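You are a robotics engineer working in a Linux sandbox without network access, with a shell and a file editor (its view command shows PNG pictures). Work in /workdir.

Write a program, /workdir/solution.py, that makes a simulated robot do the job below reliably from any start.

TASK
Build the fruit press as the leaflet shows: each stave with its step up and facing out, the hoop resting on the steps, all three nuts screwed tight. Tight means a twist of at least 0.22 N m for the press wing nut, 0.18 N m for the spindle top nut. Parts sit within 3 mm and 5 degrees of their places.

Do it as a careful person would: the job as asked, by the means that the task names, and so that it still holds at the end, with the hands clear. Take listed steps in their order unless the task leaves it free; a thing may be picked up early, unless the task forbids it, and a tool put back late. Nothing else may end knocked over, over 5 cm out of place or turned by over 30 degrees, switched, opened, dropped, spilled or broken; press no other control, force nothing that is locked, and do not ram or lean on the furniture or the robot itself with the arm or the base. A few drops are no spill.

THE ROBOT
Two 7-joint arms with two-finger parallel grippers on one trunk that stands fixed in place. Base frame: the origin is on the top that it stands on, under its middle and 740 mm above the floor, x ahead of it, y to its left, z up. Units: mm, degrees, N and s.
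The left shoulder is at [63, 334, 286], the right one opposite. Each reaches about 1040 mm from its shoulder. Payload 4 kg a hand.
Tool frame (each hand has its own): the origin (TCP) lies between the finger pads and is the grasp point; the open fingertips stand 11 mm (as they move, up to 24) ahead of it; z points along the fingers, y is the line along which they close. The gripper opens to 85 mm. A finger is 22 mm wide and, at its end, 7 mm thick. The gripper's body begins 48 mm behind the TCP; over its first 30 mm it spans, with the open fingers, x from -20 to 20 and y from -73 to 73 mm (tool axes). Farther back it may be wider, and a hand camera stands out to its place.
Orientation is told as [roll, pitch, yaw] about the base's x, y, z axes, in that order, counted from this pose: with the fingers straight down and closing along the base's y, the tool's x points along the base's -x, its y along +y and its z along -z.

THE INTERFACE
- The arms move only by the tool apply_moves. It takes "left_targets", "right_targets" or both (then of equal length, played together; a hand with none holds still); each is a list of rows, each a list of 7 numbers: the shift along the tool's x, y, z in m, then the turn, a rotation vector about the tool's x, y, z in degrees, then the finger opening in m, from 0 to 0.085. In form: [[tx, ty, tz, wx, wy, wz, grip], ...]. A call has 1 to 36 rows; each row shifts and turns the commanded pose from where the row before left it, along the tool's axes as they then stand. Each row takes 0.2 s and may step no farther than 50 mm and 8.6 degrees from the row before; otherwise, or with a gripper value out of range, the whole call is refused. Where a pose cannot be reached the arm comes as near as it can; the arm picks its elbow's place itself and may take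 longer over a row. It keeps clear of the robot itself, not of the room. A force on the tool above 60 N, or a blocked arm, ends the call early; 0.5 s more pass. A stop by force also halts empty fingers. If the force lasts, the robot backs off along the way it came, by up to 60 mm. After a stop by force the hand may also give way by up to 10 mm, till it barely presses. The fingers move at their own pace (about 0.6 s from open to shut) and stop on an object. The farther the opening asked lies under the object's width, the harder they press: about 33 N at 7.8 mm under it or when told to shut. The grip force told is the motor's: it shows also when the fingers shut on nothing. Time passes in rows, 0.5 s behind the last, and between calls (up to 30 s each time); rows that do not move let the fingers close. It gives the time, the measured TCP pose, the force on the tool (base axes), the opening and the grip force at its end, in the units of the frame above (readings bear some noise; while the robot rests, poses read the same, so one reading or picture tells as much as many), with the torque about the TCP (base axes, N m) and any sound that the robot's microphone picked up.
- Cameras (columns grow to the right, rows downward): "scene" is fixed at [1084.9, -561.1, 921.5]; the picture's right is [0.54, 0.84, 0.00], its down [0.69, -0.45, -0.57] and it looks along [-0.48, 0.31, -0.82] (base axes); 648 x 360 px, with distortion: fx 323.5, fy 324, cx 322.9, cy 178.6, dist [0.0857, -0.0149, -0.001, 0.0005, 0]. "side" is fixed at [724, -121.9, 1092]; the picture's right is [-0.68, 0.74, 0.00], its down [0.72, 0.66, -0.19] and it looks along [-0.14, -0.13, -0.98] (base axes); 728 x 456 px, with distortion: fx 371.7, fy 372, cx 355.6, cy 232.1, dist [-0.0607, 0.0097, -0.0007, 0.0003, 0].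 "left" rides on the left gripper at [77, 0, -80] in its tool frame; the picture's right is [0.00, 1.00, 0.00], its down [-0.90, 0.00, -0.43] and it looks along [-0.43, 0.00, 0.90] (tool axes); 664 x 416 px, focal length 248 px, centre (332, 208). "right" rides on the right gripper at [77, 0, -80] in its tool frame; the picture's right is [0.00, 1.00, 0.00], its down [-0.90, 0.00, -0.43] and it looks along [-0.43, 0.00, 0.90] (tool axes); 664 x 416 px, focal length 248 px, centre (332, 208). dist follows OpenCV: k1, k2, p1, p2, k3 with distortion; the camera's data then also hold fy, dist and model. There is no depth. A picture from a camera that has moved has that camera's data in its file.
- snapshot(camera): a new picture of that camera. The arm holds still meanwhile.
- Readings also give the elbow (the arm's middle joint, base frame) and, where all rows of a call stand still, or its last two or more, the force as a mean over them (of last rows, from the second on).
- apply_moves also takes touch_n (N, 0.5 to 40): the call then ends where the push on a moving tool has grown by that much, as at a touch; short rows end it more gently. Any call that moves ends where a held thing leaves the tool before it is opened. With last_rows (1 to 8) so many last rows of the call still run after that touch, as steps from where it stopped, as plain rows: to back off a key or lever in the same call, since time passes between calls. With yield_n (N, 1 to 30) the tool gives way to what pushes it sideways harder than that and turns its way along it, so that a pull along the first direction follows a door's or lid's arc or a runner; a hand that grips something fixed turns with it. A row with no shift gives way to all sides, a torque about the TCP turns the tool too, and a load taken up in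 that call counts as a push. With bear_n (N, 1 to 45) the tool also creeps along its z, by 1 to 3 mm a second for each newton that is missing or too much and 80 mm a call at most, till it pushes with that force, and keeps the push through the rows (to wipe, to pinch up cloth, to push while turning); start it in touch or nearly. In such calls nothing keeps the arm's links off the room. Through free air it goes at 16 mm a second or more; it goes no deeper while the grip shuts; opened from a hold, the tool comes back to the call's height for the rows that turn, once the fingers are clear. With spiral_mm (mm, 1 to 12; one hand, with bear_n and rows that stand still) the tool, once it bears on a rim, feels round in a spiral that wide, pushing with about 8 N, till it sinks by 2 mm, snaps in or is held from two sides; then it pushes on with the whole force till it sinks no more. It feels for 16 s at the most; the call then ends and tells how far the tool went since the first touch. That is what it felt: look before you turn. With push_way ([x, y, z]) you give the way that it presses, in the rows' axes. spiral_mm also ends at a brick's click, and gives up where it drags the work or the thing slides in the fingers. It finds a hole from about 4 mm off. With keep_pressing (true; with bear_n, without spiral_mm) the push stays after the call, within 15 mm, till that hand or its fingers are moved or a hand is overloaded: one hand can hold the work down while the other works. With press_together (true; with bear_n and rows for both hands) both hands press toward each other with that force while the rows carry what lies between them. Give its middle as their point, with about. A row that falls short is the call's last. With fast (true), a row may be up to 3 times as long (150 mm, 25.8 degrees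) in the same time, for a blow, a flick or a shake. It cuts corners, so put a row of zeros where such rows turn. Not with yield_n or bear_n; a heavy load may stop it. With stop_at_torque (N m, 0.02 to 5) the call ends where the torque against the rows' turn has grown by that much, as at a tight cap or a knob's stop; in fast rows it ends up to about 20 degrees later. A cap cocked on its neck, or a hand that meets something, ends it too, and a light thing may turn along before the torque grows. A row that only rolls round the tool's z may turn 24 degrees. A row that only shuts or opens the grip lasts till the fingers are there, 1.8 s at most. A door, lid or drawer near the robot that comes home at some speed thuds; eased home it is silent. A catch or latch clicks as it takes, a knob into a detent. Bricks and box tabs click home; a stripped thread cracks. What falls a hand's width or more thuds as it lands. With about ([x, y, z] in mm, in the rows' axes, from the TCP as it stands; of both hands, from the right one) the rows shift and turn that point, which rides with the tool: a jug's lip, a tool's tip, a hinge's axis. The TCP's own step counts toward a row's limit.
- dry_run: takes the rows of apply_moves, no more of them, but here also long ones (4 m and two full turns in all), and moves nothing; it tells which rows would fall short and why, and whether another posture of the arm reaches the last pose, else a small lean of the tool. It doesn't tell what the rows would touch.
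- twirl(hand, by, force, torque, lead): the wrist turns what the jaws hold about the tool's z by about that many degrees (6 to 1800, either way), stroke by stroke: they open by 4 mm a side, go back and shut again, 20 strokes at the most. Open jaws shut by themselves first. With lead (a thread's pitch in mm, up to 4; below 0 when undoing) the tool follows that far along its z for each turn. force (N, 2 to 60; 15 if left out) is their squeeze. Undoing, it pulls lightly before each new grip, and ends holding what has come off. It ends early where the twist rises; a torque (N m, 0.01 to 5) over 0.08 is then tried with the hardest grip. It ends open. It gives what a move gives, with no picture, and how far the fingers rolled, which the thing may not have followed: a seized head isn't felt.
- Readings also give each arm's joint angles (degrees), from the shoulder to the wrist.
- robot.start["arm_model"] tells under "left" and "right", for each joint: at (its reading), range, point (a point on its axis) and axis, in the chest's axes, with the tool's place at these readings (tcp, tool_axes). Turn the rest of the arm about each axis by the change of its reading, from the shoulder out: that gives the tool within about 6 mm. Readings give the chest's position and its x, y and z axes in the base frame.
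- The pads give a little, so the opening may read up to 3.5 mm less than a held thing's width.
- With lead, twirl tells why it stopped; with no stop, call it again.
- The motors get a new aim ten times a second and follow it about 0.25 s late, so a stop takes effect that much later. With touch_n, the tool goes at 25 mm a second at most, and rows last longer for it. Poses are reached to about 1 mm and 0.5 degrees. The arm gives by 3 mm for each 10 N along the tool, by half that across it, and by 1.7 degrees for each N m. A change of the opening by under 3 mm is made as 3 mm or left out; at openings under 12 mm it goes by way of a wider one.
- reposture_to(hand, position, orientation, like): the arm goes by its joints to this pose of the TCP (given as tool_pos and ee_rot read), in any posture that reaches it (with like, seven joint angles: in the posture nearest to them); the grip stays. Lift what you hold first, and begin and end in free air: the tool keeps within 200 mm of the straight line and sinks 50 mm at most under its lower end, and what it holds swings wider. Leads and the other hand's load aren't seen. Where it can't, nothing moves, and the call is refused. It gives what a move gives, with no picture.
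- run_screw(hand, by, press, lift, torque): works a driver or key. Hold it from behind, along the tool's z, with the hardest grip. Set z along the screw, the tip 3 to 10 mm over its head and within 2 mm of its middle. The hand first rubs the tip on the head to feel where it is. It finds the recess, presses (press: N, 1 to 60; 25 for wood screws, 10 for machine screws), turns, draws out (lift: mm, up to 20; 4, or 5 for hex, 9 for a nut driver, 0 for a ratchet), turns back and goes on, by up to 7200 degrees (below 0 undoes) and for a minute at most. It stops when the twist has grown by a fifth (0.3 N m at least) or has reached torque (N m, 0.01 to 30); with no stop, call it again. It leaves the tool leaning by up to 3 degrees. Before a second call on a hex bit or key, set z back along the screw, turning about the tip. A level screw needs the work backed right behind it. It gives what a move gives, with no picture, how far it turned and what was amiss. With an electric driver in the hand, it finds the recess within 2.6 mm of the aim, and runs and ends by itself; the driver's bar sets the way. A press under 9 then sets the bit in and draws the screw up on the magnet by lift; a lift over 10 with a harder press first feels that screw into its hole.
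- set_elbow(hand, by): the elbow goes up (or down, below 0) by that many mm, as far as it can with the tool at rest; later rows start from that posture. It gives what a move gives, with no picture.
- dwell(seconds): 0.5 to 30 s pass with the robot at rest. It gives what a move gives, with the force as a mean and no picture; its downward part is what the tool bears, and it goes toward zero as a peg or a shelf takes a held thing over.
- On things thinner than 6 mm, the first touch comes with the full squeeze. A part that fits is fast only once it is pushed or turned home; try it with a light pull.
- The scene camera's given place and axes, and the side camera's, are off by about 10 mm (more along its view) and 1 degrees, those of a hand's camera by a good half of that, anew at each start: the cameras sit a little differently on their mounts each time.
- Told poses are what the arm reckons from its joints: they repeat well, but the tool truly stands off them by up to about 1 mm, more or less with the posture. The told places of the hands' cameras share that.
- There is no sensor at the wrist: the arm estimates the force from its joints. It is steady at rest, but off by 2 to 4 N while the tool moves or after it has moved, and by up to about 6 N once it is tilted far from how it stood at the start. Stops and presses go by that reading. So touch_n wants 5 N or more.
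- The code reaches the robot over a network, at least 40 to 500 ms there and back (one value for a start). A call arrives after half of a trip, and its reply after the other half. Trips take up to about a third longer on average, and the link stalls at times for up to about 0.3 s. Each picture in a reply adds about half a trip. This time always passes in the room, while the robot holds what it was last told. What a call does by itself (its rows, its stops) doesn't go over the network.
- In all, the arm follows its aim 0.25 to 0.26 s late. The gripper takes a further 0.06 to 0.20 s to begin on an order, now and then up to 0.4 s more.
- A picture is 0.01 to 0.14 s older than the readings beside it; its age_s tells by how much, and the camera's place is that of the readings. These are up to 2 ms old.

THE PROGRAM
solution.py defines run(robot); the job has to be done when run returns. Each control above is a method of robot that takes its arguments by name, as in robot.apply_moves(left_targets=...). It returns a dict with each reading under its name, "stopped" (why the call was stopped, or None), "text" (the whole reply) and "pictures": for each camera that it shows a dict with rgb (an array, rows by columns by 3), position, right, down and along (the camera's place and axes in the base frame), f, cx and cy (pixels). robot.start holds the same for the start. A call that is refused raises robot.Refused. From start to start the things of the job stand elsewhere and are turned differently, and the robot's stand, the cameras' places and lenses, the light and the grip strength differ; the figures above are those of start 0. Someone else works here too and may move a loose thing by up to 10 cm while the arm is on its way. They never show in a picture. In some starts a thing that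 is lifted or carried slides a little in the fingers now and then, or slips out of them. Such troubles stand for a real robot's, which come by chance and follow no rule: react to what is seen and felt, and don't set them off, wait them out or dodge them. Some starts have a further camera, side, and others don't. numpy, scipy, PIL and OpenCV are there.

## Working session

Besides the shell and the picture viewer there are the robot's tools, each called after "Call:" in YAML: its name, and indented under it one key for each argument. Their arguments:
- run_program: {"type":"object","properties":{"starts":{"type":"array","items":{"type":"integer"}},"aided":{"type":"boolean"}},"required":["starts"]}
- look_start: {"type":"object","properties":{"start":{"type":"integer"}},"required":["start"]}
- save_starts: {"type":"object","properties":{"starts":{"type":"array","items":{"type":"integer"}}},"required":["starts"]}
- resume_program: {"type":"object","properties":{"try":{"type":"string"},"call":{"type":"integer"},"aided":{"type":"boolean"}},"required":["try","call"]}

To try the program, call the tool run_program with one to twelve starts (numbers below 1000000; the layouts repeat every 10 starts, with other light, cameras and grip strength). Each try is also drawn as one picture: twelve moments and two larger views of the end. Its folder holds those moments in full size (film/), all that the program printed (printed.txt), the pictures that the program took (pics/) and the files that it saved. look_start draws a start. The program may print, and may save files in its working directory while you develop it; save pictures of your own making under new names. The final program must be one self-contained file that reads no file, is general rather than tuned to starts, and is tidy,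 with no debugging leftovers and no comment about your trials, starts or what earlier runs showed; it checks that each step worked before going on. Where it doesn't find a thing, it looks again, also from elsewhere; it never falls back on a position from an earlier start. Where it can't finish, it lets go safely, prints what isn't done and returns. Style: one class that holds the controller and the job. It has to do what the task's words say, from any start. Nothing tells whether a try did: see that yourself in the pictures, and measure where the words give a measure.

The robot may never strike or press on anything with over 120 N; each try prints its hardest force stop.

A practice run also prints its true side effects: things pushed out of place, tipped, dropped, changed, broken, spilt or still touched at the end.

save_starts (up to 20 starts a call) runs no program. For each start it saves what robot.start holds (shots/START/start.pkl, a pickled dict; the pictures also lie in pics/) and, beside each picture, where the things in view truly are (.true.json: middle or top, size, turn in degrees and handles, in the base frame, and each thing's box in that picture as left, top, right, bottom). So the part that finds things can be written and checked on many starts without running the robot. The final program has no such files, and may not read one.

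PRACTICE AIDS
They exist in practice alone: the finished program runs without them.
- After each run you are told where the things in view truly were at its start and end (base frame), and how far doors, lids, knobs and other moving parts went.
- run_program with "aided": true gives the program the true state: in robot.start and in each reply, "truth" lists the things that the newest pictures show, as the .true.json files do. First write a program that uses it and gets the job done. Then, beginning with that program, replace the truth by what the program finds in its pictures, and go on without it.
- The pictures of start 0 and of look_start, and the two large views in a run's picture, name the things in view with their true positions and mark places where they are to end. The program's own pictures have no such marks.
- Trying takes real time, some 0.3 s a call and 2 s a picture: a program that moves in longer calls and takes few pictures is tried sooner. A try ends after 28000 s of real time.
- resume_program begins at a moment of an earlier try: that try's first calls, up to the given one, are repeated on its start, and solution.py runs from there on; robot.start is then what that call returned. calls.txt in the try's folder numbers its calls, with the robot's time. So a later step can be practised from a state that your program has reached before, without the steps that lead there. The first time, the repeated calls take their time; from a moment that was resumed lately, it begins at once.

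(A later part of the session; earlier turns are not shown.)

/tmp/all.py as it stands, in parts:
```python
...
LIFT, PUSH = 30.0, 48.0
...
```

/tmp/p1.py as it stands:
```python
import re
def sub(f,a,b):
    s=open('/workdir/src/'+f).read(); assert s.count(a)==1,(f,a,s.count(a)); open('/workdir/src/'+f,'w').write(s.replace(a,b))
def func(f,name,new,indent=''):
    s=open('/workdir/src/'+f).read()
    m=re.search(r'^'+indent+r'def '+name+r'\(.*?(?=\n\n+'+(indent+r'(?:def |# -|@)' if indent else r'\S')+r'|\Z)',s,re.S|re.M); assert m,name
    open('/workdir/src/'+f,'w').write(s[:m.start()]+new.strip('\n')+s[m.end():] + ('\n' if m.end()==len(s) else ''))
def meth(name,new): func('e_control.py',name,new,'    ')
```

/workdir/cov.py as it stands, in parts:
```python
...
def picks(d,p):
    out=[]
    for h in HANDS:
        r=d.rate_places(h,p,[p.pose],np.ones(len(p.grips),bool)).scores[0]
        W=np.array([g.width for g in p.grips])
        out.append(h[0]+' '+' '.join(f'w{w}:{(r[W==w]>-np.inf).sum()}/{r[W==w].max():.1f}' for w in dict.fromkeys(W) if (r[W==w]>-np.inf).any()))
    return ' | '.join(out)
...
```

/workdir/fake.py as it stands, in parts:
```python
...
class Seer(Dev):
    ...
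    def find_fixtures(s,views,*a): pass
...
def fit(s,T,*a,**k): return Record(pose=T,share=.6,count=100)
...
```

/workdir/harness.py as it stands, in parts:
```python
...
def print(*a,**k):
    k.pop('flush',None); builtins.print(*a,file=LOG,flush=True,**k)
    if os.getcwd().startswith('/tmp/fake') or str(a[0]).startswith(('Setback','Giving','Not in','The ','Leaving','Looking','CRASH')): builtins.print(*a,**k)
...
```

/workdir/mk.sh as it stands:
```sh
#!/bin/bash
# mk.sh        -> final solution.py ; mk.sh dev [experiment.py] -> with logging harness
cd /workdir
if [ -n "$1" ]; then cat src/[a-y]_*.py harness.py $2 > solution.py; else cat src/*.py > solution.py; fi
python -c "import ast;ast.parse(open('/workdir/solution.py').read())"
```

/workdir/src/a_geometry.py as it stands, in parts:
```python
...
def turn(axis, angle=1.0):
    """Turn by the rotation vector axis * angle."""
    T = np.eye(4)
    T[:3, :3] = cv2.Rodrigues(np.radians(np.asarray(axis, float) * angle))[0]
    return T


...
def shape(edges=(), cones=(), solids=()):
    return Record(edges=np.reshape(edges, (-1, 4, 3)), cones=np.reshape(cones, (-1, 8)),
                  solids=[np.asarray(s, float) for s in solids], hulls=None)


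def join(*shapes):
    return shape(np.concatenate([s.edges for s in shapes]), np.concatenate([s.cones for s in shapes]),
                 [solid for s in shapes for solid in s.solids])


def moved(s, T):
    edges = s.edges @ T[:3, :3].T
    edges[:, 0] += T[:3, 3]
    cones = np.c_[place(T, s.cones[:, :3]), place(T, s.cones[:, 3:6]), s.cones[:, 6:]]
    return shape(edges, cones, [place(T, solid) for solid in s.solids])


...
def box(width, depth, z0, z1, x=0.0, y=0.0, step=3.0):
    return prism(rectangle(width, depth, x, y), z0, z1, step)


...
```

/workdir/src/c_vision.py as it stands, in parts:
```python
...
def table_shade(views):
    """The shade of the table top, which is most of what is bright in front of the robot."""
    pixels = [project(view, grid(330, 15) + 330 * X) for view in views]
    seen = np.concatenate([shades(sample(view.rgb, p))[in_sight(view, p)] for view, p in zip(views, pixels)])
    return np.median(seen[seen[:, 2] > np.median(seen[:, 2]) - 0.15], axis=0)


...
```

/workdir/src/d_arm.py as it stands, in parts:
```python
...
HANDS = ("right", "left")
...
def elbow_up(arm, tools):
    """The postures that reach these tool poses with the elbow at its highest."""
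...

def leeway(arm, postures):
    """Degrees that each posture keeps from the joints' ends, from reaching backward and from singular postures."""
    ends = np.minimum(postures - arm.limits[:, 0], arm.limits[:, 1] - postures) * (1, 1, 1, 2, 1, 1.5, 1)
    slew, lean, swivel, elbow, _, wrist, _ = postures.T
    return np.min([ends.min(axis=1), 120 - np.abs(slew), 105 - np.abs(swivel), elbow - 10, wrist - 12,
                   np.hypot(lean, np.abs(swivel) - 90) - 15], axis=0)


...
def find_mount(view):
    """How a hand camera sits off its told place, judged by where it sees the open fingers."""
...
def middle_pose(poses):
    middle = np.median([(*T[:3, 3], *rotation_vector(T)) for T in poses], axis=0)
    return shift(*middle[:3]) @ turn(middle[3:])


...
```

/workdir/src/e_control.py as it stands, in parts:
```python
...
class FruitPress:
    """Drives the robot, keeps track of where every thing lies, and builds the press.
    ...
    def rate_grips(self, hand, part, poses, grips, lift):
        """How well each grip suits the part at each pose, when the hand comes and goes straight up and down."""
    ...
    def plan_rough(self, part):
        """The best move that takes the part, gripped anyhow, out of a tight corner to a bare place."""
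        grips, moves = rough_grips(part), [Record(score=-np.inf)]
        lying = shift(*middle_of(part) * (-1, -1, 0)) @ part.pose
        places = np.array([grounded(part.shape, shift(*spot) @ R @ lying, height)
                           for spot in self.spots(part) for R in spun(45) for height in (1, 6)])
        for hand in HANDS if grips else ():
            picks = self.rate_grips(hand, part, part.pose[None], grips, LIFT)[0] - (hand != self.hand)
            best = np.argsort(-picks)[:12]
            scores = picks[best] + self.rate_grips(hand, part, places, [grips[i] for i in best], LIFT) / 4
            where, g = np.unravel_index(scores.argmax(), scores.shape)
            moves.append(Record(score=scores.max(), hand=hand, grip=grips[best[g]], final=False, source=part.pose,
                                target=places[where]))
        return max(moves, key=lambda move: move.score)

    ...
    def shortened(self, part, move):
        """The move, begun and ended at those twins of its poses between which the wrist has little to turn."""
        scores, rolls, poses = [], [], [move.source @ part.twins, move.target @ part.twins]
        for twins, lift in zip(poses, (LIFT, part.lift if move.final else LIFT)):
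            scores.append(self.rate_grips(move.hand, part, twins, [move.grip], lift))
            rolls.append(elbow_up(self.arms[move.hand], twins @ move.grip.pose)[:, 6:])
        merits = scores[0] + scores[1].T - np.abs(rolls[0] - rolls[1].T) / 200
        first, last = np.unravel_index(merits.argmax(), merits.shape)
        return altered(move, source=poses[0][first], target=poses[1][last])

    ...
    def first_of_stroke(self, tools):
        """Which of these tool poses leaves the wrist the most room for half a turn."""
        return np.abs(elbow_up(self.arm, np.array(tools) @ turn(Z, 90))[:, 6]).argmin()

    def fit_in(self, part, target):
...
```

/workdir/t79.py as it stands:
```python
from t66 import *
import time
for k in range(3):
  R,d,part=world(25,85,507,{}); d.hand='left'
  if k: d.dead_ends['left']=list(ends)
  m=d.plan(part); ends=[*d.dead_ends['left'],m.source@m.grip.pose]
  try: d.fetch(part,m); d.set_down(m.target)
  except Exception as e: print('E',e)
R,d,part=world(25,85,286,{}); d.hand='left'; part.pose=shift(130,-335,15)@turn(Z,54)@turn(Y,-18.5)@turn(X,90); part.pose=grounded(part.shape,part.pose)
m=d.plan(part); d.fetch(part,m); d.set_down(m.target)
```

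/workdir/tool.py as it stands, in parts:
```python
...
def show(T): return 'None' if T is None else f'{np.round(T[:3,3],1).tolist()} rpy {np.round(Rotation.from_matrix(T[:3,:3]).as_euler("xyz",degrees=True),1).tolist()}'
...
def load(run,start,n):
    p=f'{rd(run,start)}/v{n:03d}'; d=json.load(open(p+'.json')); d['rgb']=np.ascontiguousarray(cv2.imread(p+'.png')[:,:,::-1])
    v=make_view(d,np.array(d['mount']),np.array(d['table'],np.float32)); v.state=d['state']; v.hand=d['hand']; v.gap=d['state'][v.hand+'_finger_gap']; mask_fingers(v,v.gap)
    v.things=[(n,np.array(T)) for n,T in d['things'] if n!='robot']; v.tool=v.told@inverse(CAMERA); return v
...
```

```bash
cd /workdir; export OMP_NUM_THREADS=1; python - <<'E'
exec(open('/tmp/p1.py').read())
sub('d_arm.py','''def leeway(arm, postures):''','''def wrist_roll(arm, tools):
    """The angle of the last joint at each of these tool poses."""
    return elbow_up(arm, np.reshape(tools, (-1, 4, 4)))[:, 6].reshape(np.shape(tools)[:-2])


def leeway(arm, postures):''')
sub('e_control.py','''            rolls.append(elbow_up(self.arms[move.hand], twins @ move.grip.pose)[:, 6:])
''','''            rolls.append(wrist_roll(self.arms[move.hand], twins @ move.grip.pose)[:, None])
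''')
sub('e_control.py','''        return np.abs(elbow_up(self.arm, np.array(tools) @ turn(Z, 90))[:, 6]).argmin()
''','''        return np.abs(wrist_roll(self.arm, tools @ turn(Z, 90))).argmin()
''')
sub('e_control.py','''            scores = picks[best] + self.rate_grips(hand, part, places, [grips[i] for i in best], LIFT) / 4
''','''            scores = picks[best] + self.rate_grips(hand, part, places, [grips[i] for i in best], LIFT) / 4
            rolls = wrist_roll(self.arms[hand], np.array([part.pose, *places])[:, None] @ [grips[i].pose for i in best])
            scores -= np.abs(rolls[1:] - rolls[0]) / 200
''')
E
./mk.sh dev; sed -i '$d' t79.py; sed -i '$d' t79.py; python t79.py 2>&1 | cut -c1-200 | grep -v snap; awk 'length>120' src/*.py
```

```text
PLAN wing nut left final False score -1.2 w16.0R grip [4.3, 21.7, -4.0] rpy [158.5, -19.5, 98.4] tilt 40->40 to [274.4, 59.4, 19.2] rpy [121.4, -0.1, -27.3] 12.4s
#508 t7.1 l approach.travel 32 at [ 124.7 -261.7   88.9] [ -12.3  -38.4 -172.5] F [0. 0. 0.] Tz 0.0 gap 24.0 0.0 J [ 58  72 -33  42  -4  89 -78]
#510 t8.6 l grasp.grasp 4 10 at [ 124.7 -261.7   33.9] [ -12.3  -38.4 -172.5] F [0. 0. 0.] Tz 0.0 gap 24.0 0.0 J [ 58  76 -32  43  -3  85 -75]
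#511 t9.5 l set_fingers.set_fingers 1 at [ 124.7 -261.7   33.9] [ -12.3  -38.4 -172.5] F [0. 0. 0.] Tz 0.0 gap 16.0 33.0 J [ 58  76 -32  43  -3  85 -75]
#512 t10.6 l <module>.fetch 2 at [ 124.7 -261.7   63.9] [ -12.3  -38.4 -172.5] F [0. 0. 0.] Tz 0.0 gap 16.0 33.0 J [ 58  74 -33  43  -3  87 -77]
CARRY wing nut 15 bow 118 0.9s [36, 36, 36, 36, 36, 36, 36, 36, 36, 36, 36, 36, 36, 36, 36]
#514 t14.3 l set_down.travel 15 at [274.5  50.4  69.9] [ -12.3  -38.4 -127.5] F [0. 0. 0.] Tz 0.0 gap 16.0 33.0 J [  1  49 -34 112 -14  45 -66]
#516 t15.4 l <module>.set_down 2 6 at [274.5  50.4  36.9] [ -12.3  -38.4 -127.5] F [0. 0. 0.] Tz 0.0 gap 16.0 33.0 J [  2  54 -33 112 -13  41 -65]
#517 t16.3 l set_fingers.set_fingers 1 at [274.5  50.4  36.9] [ -12.3  -38.4 -127.5] F [0. 0. 0.] Tz 0.0 gap 24.0 0.0 J [  2  54 -33 112 -13  41 -65]
#518 t17.4 l let_go.rise 2 at [274.5  50.4  76.9] [ -12.3  -38.4 -127.5] F [0. 0. 0.] Tz 0.0 gap 24.0 0.0 J [  1  48 -34 112 -14  46 -66]
PLAN wing nut left final False score -1.5 w16.0R grip [-0.1, 21.1, -5.6] rpy [178.4, 18.5, -91.6] tilt 40->40 to [374.4, 59.4, 19.2] rpy [121.4, -0.1, -27.3] 13.0s
#508 t0.9 l travel.withdraw 1 at [387.7 564.9 400. ] [   0.    0. -145.] F [0. 0. 0.] Tz 0.0 gap 24.0 0.0 J [-36  12   0  76   0  92   1]
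#509 t0.9 l travel.swing_to at [ 225.  -256.9  260. ] [-0.  40.  19.6] F [0. 0. 0.] Tz 0.0 gap 24.0 0.0 J [ 57  49   4  52 -41  92 110]
#510 t2.6 l approach.travel 5 at [ 125.  -256.9   89.1] [-0.  40.  19.6] F [0. 0. 0.] Tz 0.0 gap 24.0 0.0 J [ 64  54   1  77 -46  64 123]
#512 t4.1 l grasp.grasp 4 10 at [ 125.  -256.9   34.1] [ 0.  40.  19.6] F [0. 0. 0.] Tz 0.0 gap 24.0 0.0 J [ 64  59   0  77 -48  59 128]
#513 t5.0 l set_fingers.set_fingers 1 at [ 125.  -256.9   34.1] [ 0.  40.  19.6] F [0. 0. 0.] Tz 0.0 gap 16.0 33.0 J [ 64  59   0  77 -48  59 128]
#514 t6.1 l <module>.fetch 2 at [ 125.  -256.9   64.1] [ 0.  40.  19.6] F [0. 0. 0.] Tz 0.0 gap 16.0 33.0 J [ 64  56   0  77 -47  62 125]
CARRY wing nut 16 bow 119 1.0s [36, 36, 36, 36, 36, 36, 36, 36, 36, 36, 36, 36, 36, 36, 36, 36]
#516 t10.0 l set_down.travel 16 at [371.3  54.   70.1] [ 0.  40.  64.6] F [0. 0. 0.] Tz 0.0 gap 16.0 33.0 J [ 20  43   9 115 -60  54 153]
#518 t11.1 l <module>.set_down 2 6 at [371.3  54.   37.1] [-0.  40.  64.6] F [0. 0. 0.] Tz 0.0 gap 16.0 33.0 J [ 19  47   7 115 -64  51 158]
#519 t12.0 l set_fingers.set_fingers 1 at [371.3  54.   37.1] [-0.  40.  64.6] F [0. 0. 0.] Tz 0.0 gap 24.0 0.0 J [ 19  47   7 115 -64  51 158]
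#520 t13.1 l let_go.rise 2 at [371.3  54.   77.1] [-0.  40.  64.6] F [0. 0. 0.] Tz 0.0 gap 24.0 0.0 J [ 20  42   9 115 -60  55 152]
PLAN wing nut left final False score -2.1 w18.0R grip [-10.1, 22.6, -4.9] rpy [133.8, 15.2, -103.5] tilt 50->50 to [262.3, 49.2, 14.2] rpy [121.4, -0.1, 107.7] 13.7s
#508 t0.9 l travel.withdraw 1 at [387.7 564.9 400. ] [   0.    0. -145.] F [0. 0. 0.] Tz 0.0 gap 24.0 0.0 J [-36  12   0  76   0  92   1]
#509 t1.8 l travel.withdraw 1 at [387.7 564.9 400. ] [   0.    0. -145.] F [0. 0. 0.] Tz 0.0 gap 24.0 0.0 J [-36  12   0  76   0  92   1]
#510 t2.7 l travel.withdraw 1 at [387.7 564.9 400. ] [   0.    0. -145.] F [0. 0. 0.] Tz 0.0 gap 24.0 0.0 J [-36  12   0  76   0  92   1]
#511 t3.6 l travel.withdraw 1 at [387.7 564.9 420. ] [   0.    0. -145.] F [0. 0. 0.] Tz 0.0 gap 24.0 0.0 J [-36  12   0  72   0  96   1]
#512 t3.6 l withdraw.swing_to at [387.7 564.9 400. ] [   0.    0. -145.] F [0. 0. 0.] Tz 0.0 gap 24.0 0.0 J [-36  12   0  76   0  92   1]
#513 t3.6 l withdraw.swing_to at [387.7 564.9 400. ] [   0.    0. -145.] F [0. 0. 0.] Tz 0.0 gap 24.0 0.0 J [-36  12   0  76   0  92   1]
E found no clear way for the hand
```

```bash
cd /workdir; export OMP_NUM_THREADS=1; cat > t80.py <<'E'
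import tool as TL
from tool import *
import pickle
from types import SimpleNamespace
for st in (80,83,86,89):
    R=SimpleNamespace(start=pickle.load(open(f'/workdir/shots/{st%10}/start.pkl','rb')))
    p=FruitPress(R); ref=dict(load(25,st,12).things)
    vs=[load(25,st,n) for n in range(0,10)]; last=load(25,st,12)
    for v in vs:
        src=[load(25,st,n) for n in ()]; 
    tabs={}
    for h in HANDS:
        mine=[v for v in vs if v.hand==h]; t=table_shade(mine); m=middle_pose([find_mount(v) for v in mine])
        for v in mine: v.table=t; v.pose=v.told@m
    p.find_fixtures(vs)
    L=p.leaflet; print(st,show(L.pose),'was',show(ref['leaflet']), round(fit(L.shape,L.pose,vs,(2,2,0,0,0,1),(3,2,1.5)).share,2))
E
python t80.py; (time python fake.py 0) 2>&1 | grep -v "^#\|^   \|CARRY" | cut -c1-170 | tail -32
```

```text
80 [817.1, -39.3, 0.0] rpy [0.0, 0.0, 4.5] was [816.8, -39.2, 0.0] rpy [0.0, 0.0, 4.2] 0.41
83 [837.0, -47.3, 0.0] rpy [0.0, 0.0, 1.9] was [836.8, -47.4, 0.0] rpy [0.0, 0.0, 1.7] 0.43
86 [485.3, 409.5, 0.0] rpy [0.0, 0.0, 47.1] was [484.1, 411.8, 0.0] rpy [0.0, 0.0, 47.8] 0.41
89 [464.5, 406.0, 0.0] rpy [0.0, 0.0, 45.5] was [466.0, 400.7, 0.0] rpy [0.0, 0.0, 43.2] 0.29
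PLAN plunger right final True score 1.9 w26 grip [0.0, 0.0, 97.0] rpy [0.0, 0.0, 0.0] tilt 0->0 to [557.4, -174.4, 30.0] rpy [0.0, 0.0, 64.8] 2.4s
LOWERED plunger True calls 1 [0.0, 0.0, -2.0] [-0.0, 0.0, -0.0]
==== beam: call 270, t393.9, real 49 s, cpu 49 s, 170 MB
PLAN beam right final True score 4.5 w10 grip [0.0, 0.0, 86.0] rpy [0.0, 0.0, 0.0] tilt 0->0 to [557.4, -174.4, 170.0] rpy [0.0, 0.0, -175.2] 0.3s
LOWERED beam True calls 1 [0.0, 0.0, -2.0] [-0.0, 0.0, -0.0]
==== wing nut: call 285, t413.7, real 50 s, cpu 50 s, 170 MB
EXAMINED wing nut True [474.6, -356.5, 8.8] rpy [90.0, 0.0, -138.2]
PLAN wing nut right final False score -11.1 w42 grip [0.0, 20.1, 22.6] rpy [0.0, 50.0, 90.0] tilt 40->32 to [457.4, 45.6, 2.7] rpy [18.0, 0.0, -150.0] 9.3s
EXAMINED wing nut True [457.4, 45.6, 2.7] rpy [18.0, 0.0, -150.0]
PLAN wing nut right final True score 4.3 w42 grip [0.0, 0.0, 28.9] rpy [0.0, 0.0, -90.0] tilt 18->0 to [475.7, -181.3, 186.0] rpy [0.0, 0.0, 4.8] 1.8s
==== wing nut: call 377, t641.4, real 64 s, cpu 64 s, 209 MB
EXAMINED wing nut True [179.6, -374.1, 12.1] rpy [110.4, -1.9, -37.2]
PLAN wing nut right final False score -25.1 w11 grip [11.7, 24.8, 5.5] rpy [90.0, 0.0, 140.0] tilt 42->40 to [259.3, -259.6, 26.3] rpy [90.0, 0.0, 90.0] 24.8s
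EXAMINED wing nut True [259.3, -259.6, 26.3] rpy [90.0, 0.0, 90.0]
PLAN wing nut right final False score -4.9 w42 grip [0.0, 10.6, 28.1] rpy [0.0, 40.0, 90.0] tilt 50->40 to [377.4, 45.6, 0.0] rpy [0.0, 0.0, 60.0] 7.9s
EXAMINED wing nut True [377.4, 45.6, 0.0] rpy [0.0, 0.0, 60.0]
PLAN wing nut right final True score 4.5 w42 grip [0.0, 0.0, 28.9] rpy [0.0, 0.0, -90.0] tilt 0->0 to [639.1, -167.5, 186.0] rpy [0.0, 0.0, 4.8] 1.9s
==== bar: call 490, t893.7, real 107 s, cpu 107 s, 257 MB
EXAMINED bar True [265.2, -334.3, 18.0] rpy [0.0, 0.0, 0.2]
PLAN bar right final True score -1.7 w27.6 grip [-5.7, 0.0, 27.2] rpy [0.0, -15.0, 0.0] tilt 15->15 to [557.4, -174.4, 230.5] rpy [0.0, 0.0, -175.2] 0.3s
LOWERED bar True calls 1 [0.0, 0.0, -2.0] [-0.0, 0.0, -0.0]
==== top nut: call 510, t923.6, real 108 s, cpu 109 s, 257 MB
EXAMINED top nut True [967.0, -355.4, 9.2] rpy [2.9, 7.4, 0.2]
PLAN top nut right final False score -6.4 w27 grip [-7.8, 0.0, 28.7] rpy [0.0, 45.0, 180.0] tilt 38->45 to [457.4, 45.6, 0.0] rpy [0.0, 0.0, -30.0] 3.9s
EXAMINED top nut True [457.4, 45.6, 0.0] rpy [0.0, 0.0, -30.0]
PLAN top nut right final True score 4.7 w27 grip [0.0, 0.0, 29.0] rpy [0.0, 0.0, 0.0] tilt 0->0 to [557.4, -174.4, 242.5] rpy [0.0, 0.0, -55.2] 5.3s
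EXAMINED top nut True [557.4, -174.4, 242.5] rpy [0.0, 0.0, 14.8]
The press is built and its three nuts are tight.

real	2m6.117s
user	2m5.684s
sys	0m0.414s
```

```bash
cd /workdir; export OMP_NUM_THREADS=1; (time python fake.py 6) 2>&1 | grep "Setback\|Giving\|CRASH\|The press\|Not in\|real\|!!\|Error" | cut -c1-170 | tail -32
```

```text
==== ring: call 32, t54.1, real 5 s, cpu 5 s, 170 MB
==== stave: call 61, t91.3, real 24 s, cpu 24 s, 170 MB
==== stave: call 77, t108.5, real 26 s, cpu 26 s, 170 MB
==== stave: call 91, t128.2, real 28 s, cpu 28 s, 170 MB
==== stave: call 106, t151.0, real 30 s, cpu 31 s, 170 MB
==== stave: call 120, t172.1, real 32 s, cpu 32 s, 170 MB
==== stave: call 134, t192.8, real 34 s, cpu 34 s, 170 MB
==== stave: call 148, t211.5, real 35 s, cpu 35 s, 170 MB
==== stave: call 162, t230.6, real 37 s, cpu 37 s, 170 MB
==== stave: call 176, t250.9, real 38 s, cpu 38 s, 170 MB
==== stave: call 190, t269.4, real 39 s, cpu 39 s, 170 MB
==== hoop: call 204, t287.9, real 40 s, cpu 41 s, 170 MB
==== plunger: call 224, t311.0, real 46 s, cpu 46 s, 170 MB
==== beam: call 261, t364.5, real 55 s, cpu 55 s, 170 MB
==== wing nut: call 276, t385.3, real 56 s, cpu 56 s, 170 MB
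   !! leeway [ 102.6   22.2   76.7  109.7  -23.6   66.8 -176.5]
   !! leeway [ 104.8   20.4   78.7  106.9  -21.3   70.2 -178.6]
==== wing nut: call 368, t609.8, real 71 s, cpu 71 s, 213 MB
   !! leeway [  68.3   28.7   68.6  105.1  -29.2   66.6 -179.1]
   !! leeway [  68.3   28.7   68.6  105.1  -29.2   66.6 -179.1]
   !! leeway [  68.3   28.7   68.6  105.1  -29.2   66.6 -179.1]
   !! leeway [  69.6   27.1   70.2  102.6  -27.1   69.9 -180.9]
   !! leeway [  70.8   25.5   71.6   99.9  -25.3   73.2 -182.6]
==== bar: call 479, t864.8, real 124 s, cpu 124 s, 306 MB
   !! leeway [  73.3   25.4   69.6  100.4  -24.4   71.1 -179.4]
   !! leeway [  75.5   25.6   67.5  100.5  -23.6   69.3 -176.3]
==== top nut: call 518, t919.4, real 130 s, cpu 129 s, 306 MB
The press is built and its three nuts are tight.
real	2m19.758s
```

```bash
cd /workdir; export OMP_NUM_THREADS=1; grep -n "leeway" -B6 -A3 /tmp/fake/log.txt | cut -c1-210 | head -60; python fake.py 6 > /tmp/f6.txt 2>&1; grep -n "leeway" -B7 -A2 /tmp/f6.txt | cut -c1-210 | head -70
```

```text
473-#362 t604.0 l wedge_tight.wedge_tight 2 at [307.6  76.4 214.9] [  0.    0.  -31.1] F [0. 0. 0.] Tz 0.0 gap 56.0 0.0 J [  99   23   71  112  -24   62 -166]
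474-#363 t604.9 l set_fingers.set_fingers 1 at [307.6  76.4 214.9] [ -0.    0.  -31.1] F [0. 0. 0.] Tz 0.0 gap 27.0 33.0 J [  99   23   71  112  -24   62 -166]
475-#364 t605.8 l set_fingers.set_fingers 1 at [307.6  76.4 214.9] [ -0.    0.  -31.1] F [0. 0. 0.] Tz 0.0 gap 56.0 0.0 J [  99   23   71  112  -24   62 -166]
476-#365 t606.9 l wedge_tight.wedge_tight 2 at [307.6  76.4 214.9] [  0.    0.  -20.7] F [0. 0. 0.] Tz 0.0 gap 56.0 0.0 J [ 100   24   74  112  -26   63 -174]
477-#366 t607.8 l set_fingers.set_fingers 1 at [307.6  76.4 214.9] [  0.    0.  -20.7] F [0. 0. 0.] Tz 0.0 gap 27.0 33.0 J [ 100   24   74  112  -26   63 -174]
478-#367 t608.7 l set_fingers.set_fingers 1 at [307.6  76.4 214.9] [  0.    0.  -20.7] F [0. 0. 0.] Tz 0.0 gap 56.0 0.0 J [ 100   24   74  112  -26   63 -174]
479:   !! leeway [ 102.6   22.2   76.7  109.7  -23.6   66.8 -176.5]
480:   !! leeway [ 104.8   20.4   78.7  106.9  -21.3   70.2 -178.6]
481-#368 t609.8 l screw.rise 2 at [307.6  76.4 259.9] [ -0.   -0.  -20.7] F [0. 0. 0.] Tz 0.0 gap 56.0 0.0 J [ 105   20   79  107  -21   70 -179]
482-   off seat wing nut [0. 0. 0.]
483-==== wing nut: call 368, t609.8, real 71 s, cpu 71 s, 213 MB
--
594-#470 t856.1 l wedge_tight.wedge_tight 2 at [429.4 186.2 214.9] [  0.    0.  -11.5] F [0. 0. 0.] Tz 0.0 gap 56.0 0.0 J [  65   26   63  105  -26   65 -162]
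595-#471 t857.0 l set_fingers.set_fingers 1 at [429.4 186.2 214.9] [  0.    0.  -11.5] F [0. 0. 0.] Tz 0.0 gap 27.0 33.0 J [  65   26   63  105  -26   65 -162]
596-#472 t857.9 l set_fingers.set_fingers 1 at [429.4 186.2 214.9] [  0.    0.  -11.5] F [0. 0. 0.] Tz 0.0 gap 56.0 0.0 J [  65   26   63  105  -26   65 -162]
597-#473 t859.0 l wedge_tight.wedge_tight 2 at [429.4 186.2 214.9] [ 0.   0.  -1.1] F [0. 0. 0.] Tz 0.0 gap 56.0 0.0 J [  67   27   66  105  -27   66 -171]
598-#474 t859.9 l set_fingers.set_fingers 1 at [429.4 186.2 214.9] [ 0.   0.  -1.1] F [0. 0. 0.] Tz 0.0 gap 27.0 33.0 J [  67   27   66  105  -27   66 -171]
599-#475 t860.8 l set_fingers.set_fingers 1 at [429.4 186.2 214.9] [ 0.   0.  -1.1] F [0. 0. 0.] Tz 0.0 gap 56.0 0.0 J [  67   27   66  105  -27   66 -171]
600:   !! leeway [  68.3   28.7   68.6  105.1  -29.2   66.6 -179.1]
601-#476 t861.9 l wedge_tight.wedge_tight 2 at [429.4 186.2 214.9] [0.  0.  9.3] F [0. 0. 0.] Tz 0.0 gap 56.0 0.0 J [  68   29   69  105  -29   67 -179]
602:   !! leeway [  68.3   28.7   68.6  105.1  -29.2   66.6 -179.1]
603-#477 t862.8 l set_fingers.set_fingers 1 at [429.4 186.2 214.9] [0.  0.  9.3] F [0. 0. 0.] Tz 0.0 gap 27.0 33.0 J [  68   29   69  105  -29   67 -179]
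604:   !! leeway [  68.3   28.7   68.6  105.1  -29.2   66.6 -179.1]
605-#478 t863.7 l set_fingers.set_fingers 1 at [429.4 186.2 214.9] [0.  0.  9.3] F [0. 0. 0.] Tz 0.0 gap 56.0 0.0 J [  68   29   69  105  -29   67 -179]
606:   !! leeway [  69.6   27.1   70.2  102.6  -27.1   69.9 -180.9]
607:   !! leeway [  70.8   25.5   71.6   99.9  -25.3   73.2 -182.6]
608-#479 t864.8 l screw.rise 2 at [429.4 186.2 259.9] [-0.  -0.   9.3] F [0. 0. 0.] Tz 0.0 gap 56.0 0.0 J [  71   26   72  100  -25   73 -183]
609-   off seat wing nut [0. 0. 0.]
610-==== bar: call 479, t864.8, real 124 s, cpu 124 s, 306 MB
611:   !! leeway [  73.3   25.4   69.6  100.4  -24.4   71.1 -179.4]
612:   !! leeway [  75.5   25.6   67.5  100.5  -23.6   69.3 -176.3]
613-#480 t868.9 l peek.travel 17 at [ 351.  -173.6  159.5] [   7.2   15.4 -117.6] F [0. 0. 0.] Tz 0.0 gap 56.0 0.0 J [  84   50   33   66   -8   72 -119]
614-#481 t869.8 l set_fingers.set_fingers 1 at [ 351.  -173.6  159.5] [   7.2   15.4 -117.6] F [0. 0. 0.] Tz 0.0 gap 85.0 0.0 J [  84   50   33   66   -8   72 -119]
615-#482 snap v120
472-#361 t602.9 l set_fingers.set_fingers 1 at [307.6  76.4 214.9] [ -0.    0.  -41.5] F [0. 0. 0.] Tz 0.0 gap 56.0 0.0 J [  97   21   68  112  -22   62 -158]
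473-#362 t604.0 l wedge_tight.wedge_tight 2 at [307.6  76.4 214.9] [  0.    0.  -31.1] F [0. 0. 0.] Tz 0.0 gap 56.0 0.0 J [  99   23   71  112  -24   62 -166]
474-#363 t604.9 l set_fingers.set_fingers 1 at [307.6  76.4 214.9] [ -0.    0.  -31.1] F [0. 0. 0.] Tz 0.0 gap 27.0 33.0 J [  99   23   71  112  -24   62 -166]
475-#364 t605.8 l set_fingers.set_fingers 1 at [307.6  76.4 214.9] [ -0.    0.  -31.1] F [0. 0. 0.] Tz 0.0 gap 56.0 0.0 J [  99   23   71  112  -24   62 -166]
476-#365 t606.9 l wedge_tight.wedge_tight 2 at [307.6  76.4 214.9] [  0.    0.  -20.7] F [0. 0. 0.] Tz 0.0 gap 56.0 0.0 J [ 100   24   74  112  -26   63 -174]
477-#366 t607.8 l set_fingers.set_fingers 1 at [307.6  76.4 214.9] [  0.    0.  -20.7] F [0. 0. 0.] Tz 0.0 gap 27.0 33.0 J [ 100   24   74  112  -26   63 -174]
478-#367 t608.7 l set_fingers.set_fingers 1 at [307.6  76.4 214.9] [  0.    0.  -20.7] F [0. 0. 0.] Tz 0.0 gap 56.0 0.0 J [ 100   24   74  112  -26   63 -174]
479:   !! leeway [ 102.6   22.2   76.7  109.7  -23.6   66.8 -176.5]
480:   !! leeway [ 104.8   20.4   78.7  106.9  -21.3   70.2 -178.6]
481-#368 t609.8 l screw.rise 2 at [307.6  76.4 259.9] [ -0.   -0.  -20.7] F [0. 0. 0.] Tz 0.0 gap 56.0 0.0 J [ 105   20   79  107  -21   70 -179]
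482-   off seat wing nut [0. 0. 0.]
--
593-#469 t855.0 l set_fingers.set_fingers 1 at [429.4 186.2 214.9] [  0.    0.  -21.8] F [0. 0. 0.] Tz 0.0 gap 56.0 0.0 J [  64   25   60  105  -24   64 -153]
594-#470 t856.1 l wedge_tight.wedge_tight 2 at [429.4 186.2 214.9] [  0.    0.  -11.5] F [0. 0. 0.] Tz 0.0 gap 56.0 0.0 J [  65   26   63  105  -26   65 -162]
595-#471 t857.0 l set_fingers.set_fingers 1 at [429.4 186.2 214.9] [  0.    0.  -11.5] F [0. 0. 0.] Tz 0.0 gap 27.0 33.0 J [  65   26   63  105  -26   65 -162]
596-#472 t857.9 l set_fingers.set_fingers 1 at [429.4 186.2 214.9] [  0.    0.  -11.5] F [0. 0. 0.] Tz 0.0 gap 56.0 0.0 J [  65   26   63  105  -26   65 -162]
597-#473 t859.0 l wedge_tight.wedge_tight 2 at [429.4 186.2 214.9] [ 0.   0.  -1.1] F [0. 0. 0.] Tz 0.0 gap 56.0 0.0 J [  67   27   66  105  -27   66 -171]
598-#474 t859.9 l set_fingers.set_fingers 1 at [429.4 186.2 214.9] [ 0.   0.  -1.1] F [0. 0. 0.] Tz 0.0 gap 27.0 33.0 J [  67   27   66  105  -27   66 -171]
599-#475 t860.8 l set_fingers.set_fingers 1 at [429.4 186.2 214.9] [ 0.   0.  -1.1] F [0. 0. 0.] Tz 0.0 gap 56.0 0.0 J [  67   27   66  105  -27   66 -171]
600:   !! leeway [  68.3   28.7   68.6  105.1  -29.2   66.6 -179.1]
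601-#476 t861.9 l wedge_tight.wedge_tight 2 at [429.4 186.2 214.9] [0.  0.  9.3] F [0. 0. 0.] Tz 0.0 gap 56.0 0.0 J [  68   29   69  105  -29   67 -179]
602:   !! leeway [  68.3   28.7   68.6  105.1  -29.2   66.6 -179.1]
603-#477 t862.8 l set_fingers.set_fingers 1 at [429.4 186.2 214.9] [0.  0.  9.3] F [0. 0. 0.] Tz 0.0 gap 27.0 33.0 J [  68   29   69  105  -29   67 -179]
604:   !! leeway [  68.3   28.7   68.6  105.1  -29.2   66.6 -179.1]
605-#478 t863.7 l set_fingers.set_fingers 1 at [429.4 186.2 214.9] [0.  0.  9.3] F [0. 0. 0.] Tz 0.0 gap 56.0 0.0 J [  68   29   69  105  -29   67 -179]
606:   !! leeway [  69.6   27.1   70.2  102.6  -27.1   69.9 -180.9]
607:   !! leeway [  70.8   25.5   71.6   99.9  -25.3   73.2 -182.6]
608-#479 t864.8 l screw.rise 2 at [429.4 186.2 259.9] [-0.  -0.   9.3] F [0. 0. 0.] Tz 0.0 gap 56.0 0.0 J [  71   26   72  100  -25   73 -183]
609-   off seat wing nut [0. 0. 0.]
610-==== bar: call 479, t864.8, real 123 s, cpu 123 s, 306 MB
611:   !! leeway [  73.3   25.4   69.6  100.4  -24.4   71.1 -179.4]
612:   !! leeway [  75.5   25.6   67.5  100.5  -23.6   69.3 -176.3]
613-#480 t868.9 l peek.travel 17 at [ 351.  -173.6  159.5] [   7.2   15.4 -117.6] F [0. 0. 0.] Tz 0.0 gap 56.0 0.0 J [  84   50   33   66   -8   72 -119]
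614-#481 t869.8 l set_fingers.set_fingers 1 at [ 351.  -173.6  159.5] [   7.2   15.4 -117.6] F [0. 0. 0.] Tz 0.0 gap 85.0 0.0 J [  84   50   33   66   -8   72 -119]
```

```bash
cd /workdir; export OMP_NUM_THREADS=1; grep -h "match leaflet" runs/025_start8*/log.txt | cut -c1-150 | head -30; cat > t81.py <<'E'
from tool import *
board = moved(box(442, 3, 0, 306, y=1.5, step=8), turn(X, -30))
old=join(board, shape(solids=[np.vstack([board.solids[0], board.solids[0] * (1, 1, 0)])]))
for st in (80,83,86,89):
    ref=dict(load(25,st,12).things)['leaflet']; vs=[load(25,st,n) for n in range(0,10)]
    for h in HANDS:
        mine=[v for v in vs if v.hand==h]; m=middle_pose([find_mount(v) for v in mine])
        for v in mine: v.pose=v.told@m
    print(st,[(round(r.share,2),r.count) for r in (fit(s,ref,vs,(4,4,0,0,0,2),(5,3,2,1.5)) for s in (old,TH['leaflet'].shape))])
E
python t81.py
```

```text
      match leaflet near [773, 22, 132] 60t 0.41 n886 [816.8, -39.2, 0.0] rpy [0.0, 0.0, 4.2] 11.6s
      match leaflet near [83, -368, 132] 60t 0.19 n647 [165.7, -219.6, 0.0] rpy [0.0, 0.0, 179.9] 13.4s
      match leaflet near [143, 202, 132] 60t 0.12 n452 [203.5, 403.4, 0.0] rpy [0.0, 0.0, 166.2] 8.6s
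      match leaflet near [807, 31, 132] 60t 0.48 n720 [833.4, -30.7, 0.0] rpy [0.0, 0.0, -2.1] 8.8s
      match leaflet near [57, -329, 132] 60t 0.14 n672 [154.6, -392.9, 0.0] rpy [0.0, 0.0, 7.7] 10.8s
      match leaflet near [147, 211, 132] 60t 0.13 n489 [240.7, 361.8, 0.0] rpy [0.0, 0.0, -174.4] 8.2s
      match leaflet near [841, 36, 132] 60t 0.51 n778 [827.1, -49.9, 0.0] rpy [0.0, 0.0, -0.1] 7.4s
      match leaflet near [241, -264, 132] 60t 0.12 n627 [190.9, -337.7, 0.0] rpy [0.0, 0.0, -0.6] 18.7s
      match leaflet near [181, 216, 132] 60t 0.11 n370 [264.5, 377.4, 0.0] rpy [0.0, 0.0, 179.3] 13.8s
      match leaflet near [833, 39, 132] 60t 0.46 n789 [836.8, -47.4, 0.0] rpy [0.0, 0.0, 1.7] 5.9s
      match leaflet near [263, -261, 132] 60t 0.18 n746 [195.2, -109.2, 0.0] rpy [0.0, 0.0, 161.4] 16.1s
      match leaflet near [829, 28, 132] 60t 0.46 n874 [824.7, -59.1, 0.0] rpy [0.0, 0.0, 0.7] 4.8s
      match leaflet near [79, -362, 132] 60t 0.21 n511 [-2.0, -218.1, 0.0] rpy [0.0, 0.0, -120.2] 5.7s
      match leaflet near [139, 208, 132] 60t 0.15 n378 [253.8, 378.9, 0.0] rpy [0.0, 0.0, -179.7] 8.9s
      match leaflet near [829, 28, 132] 60t 0.46 n814 [805.4, -53.5, 0.0] rpy [0.0, 0.0, -3.7] 4.5s
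      match leaflet near [259, -272, 132] 60t 0.17 n890 [189.2, -413.5, 0.0] rpy [0.0, 0.0, 12.8] 14.9s
      match leaflet near [369, 463, 132] 60t 0.33 n772 [484.1, 411.8, 0.0] rpy [0.0, 0.0, 47.8] 6.3s
      match leaflet near [219, -167, 132] 60t 0.15 n1001 [213.7, -281.8, 0.0] rpy [0.0, 0.0, 37.0] 11.8s
      match leaflet near [854, 43, 132] 60t 0.51 n767 [819.5, -54.6, 0.0] rpy [0.0, 0.0, -2.7] 7.6s
      match leaflet near [224, -257, 132] 60t 0.17 n633 [189.0, -342.9, 0.0] rpy [0.0, 0.0, -0.0] 15.7s
      match leaflet near [164, 223, 132] 60t 0.13 n421 [254.0, 379.6, 0.0] rpy [0.0, 0.0, -179.7] 11.5s
      match leaflet near [830, 57, 132] 60t 0.55 n822 [811.7, -30.6, 0.0] rpy [0.0, 0.0, 0.9] 8.1s
      match leaflet near [260, -273, 132] 60t 0.12 n893 [224.2, -412.7, 0.0] rpy [0.0, 0.0, 36.0] 17.5s
      match leaflet near [140, 207, 132] 60t 0.10 n285 [200.7, 408.8, 0.0] rpy [0.0, 0.0, 179.1] 9.1s
      match leaflet near [337, 461, 132] 60t 0.38 n582 [466.0, 400.7, 0.0] rpy [0.0, 0.0, 43.2] 7.0s
      match leaflet near [217, -169, 132] 60t 0.16 n679 [55.9, -81.2, 0.0] rpy [0.0, 0.0, -125.8] 21.5s
80 [(0.42, 884), (0.41, 811)]
83 [(0.44, 843), (0.43, 788)]
86 [(0.4, 673), (0.4, 673)]
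89 [(0.36, 623), (0.36, 623)]
```

```bash
cd /workdir; cp -r src src_old9; ./mk.sh dev
```

```text
(no output)
```

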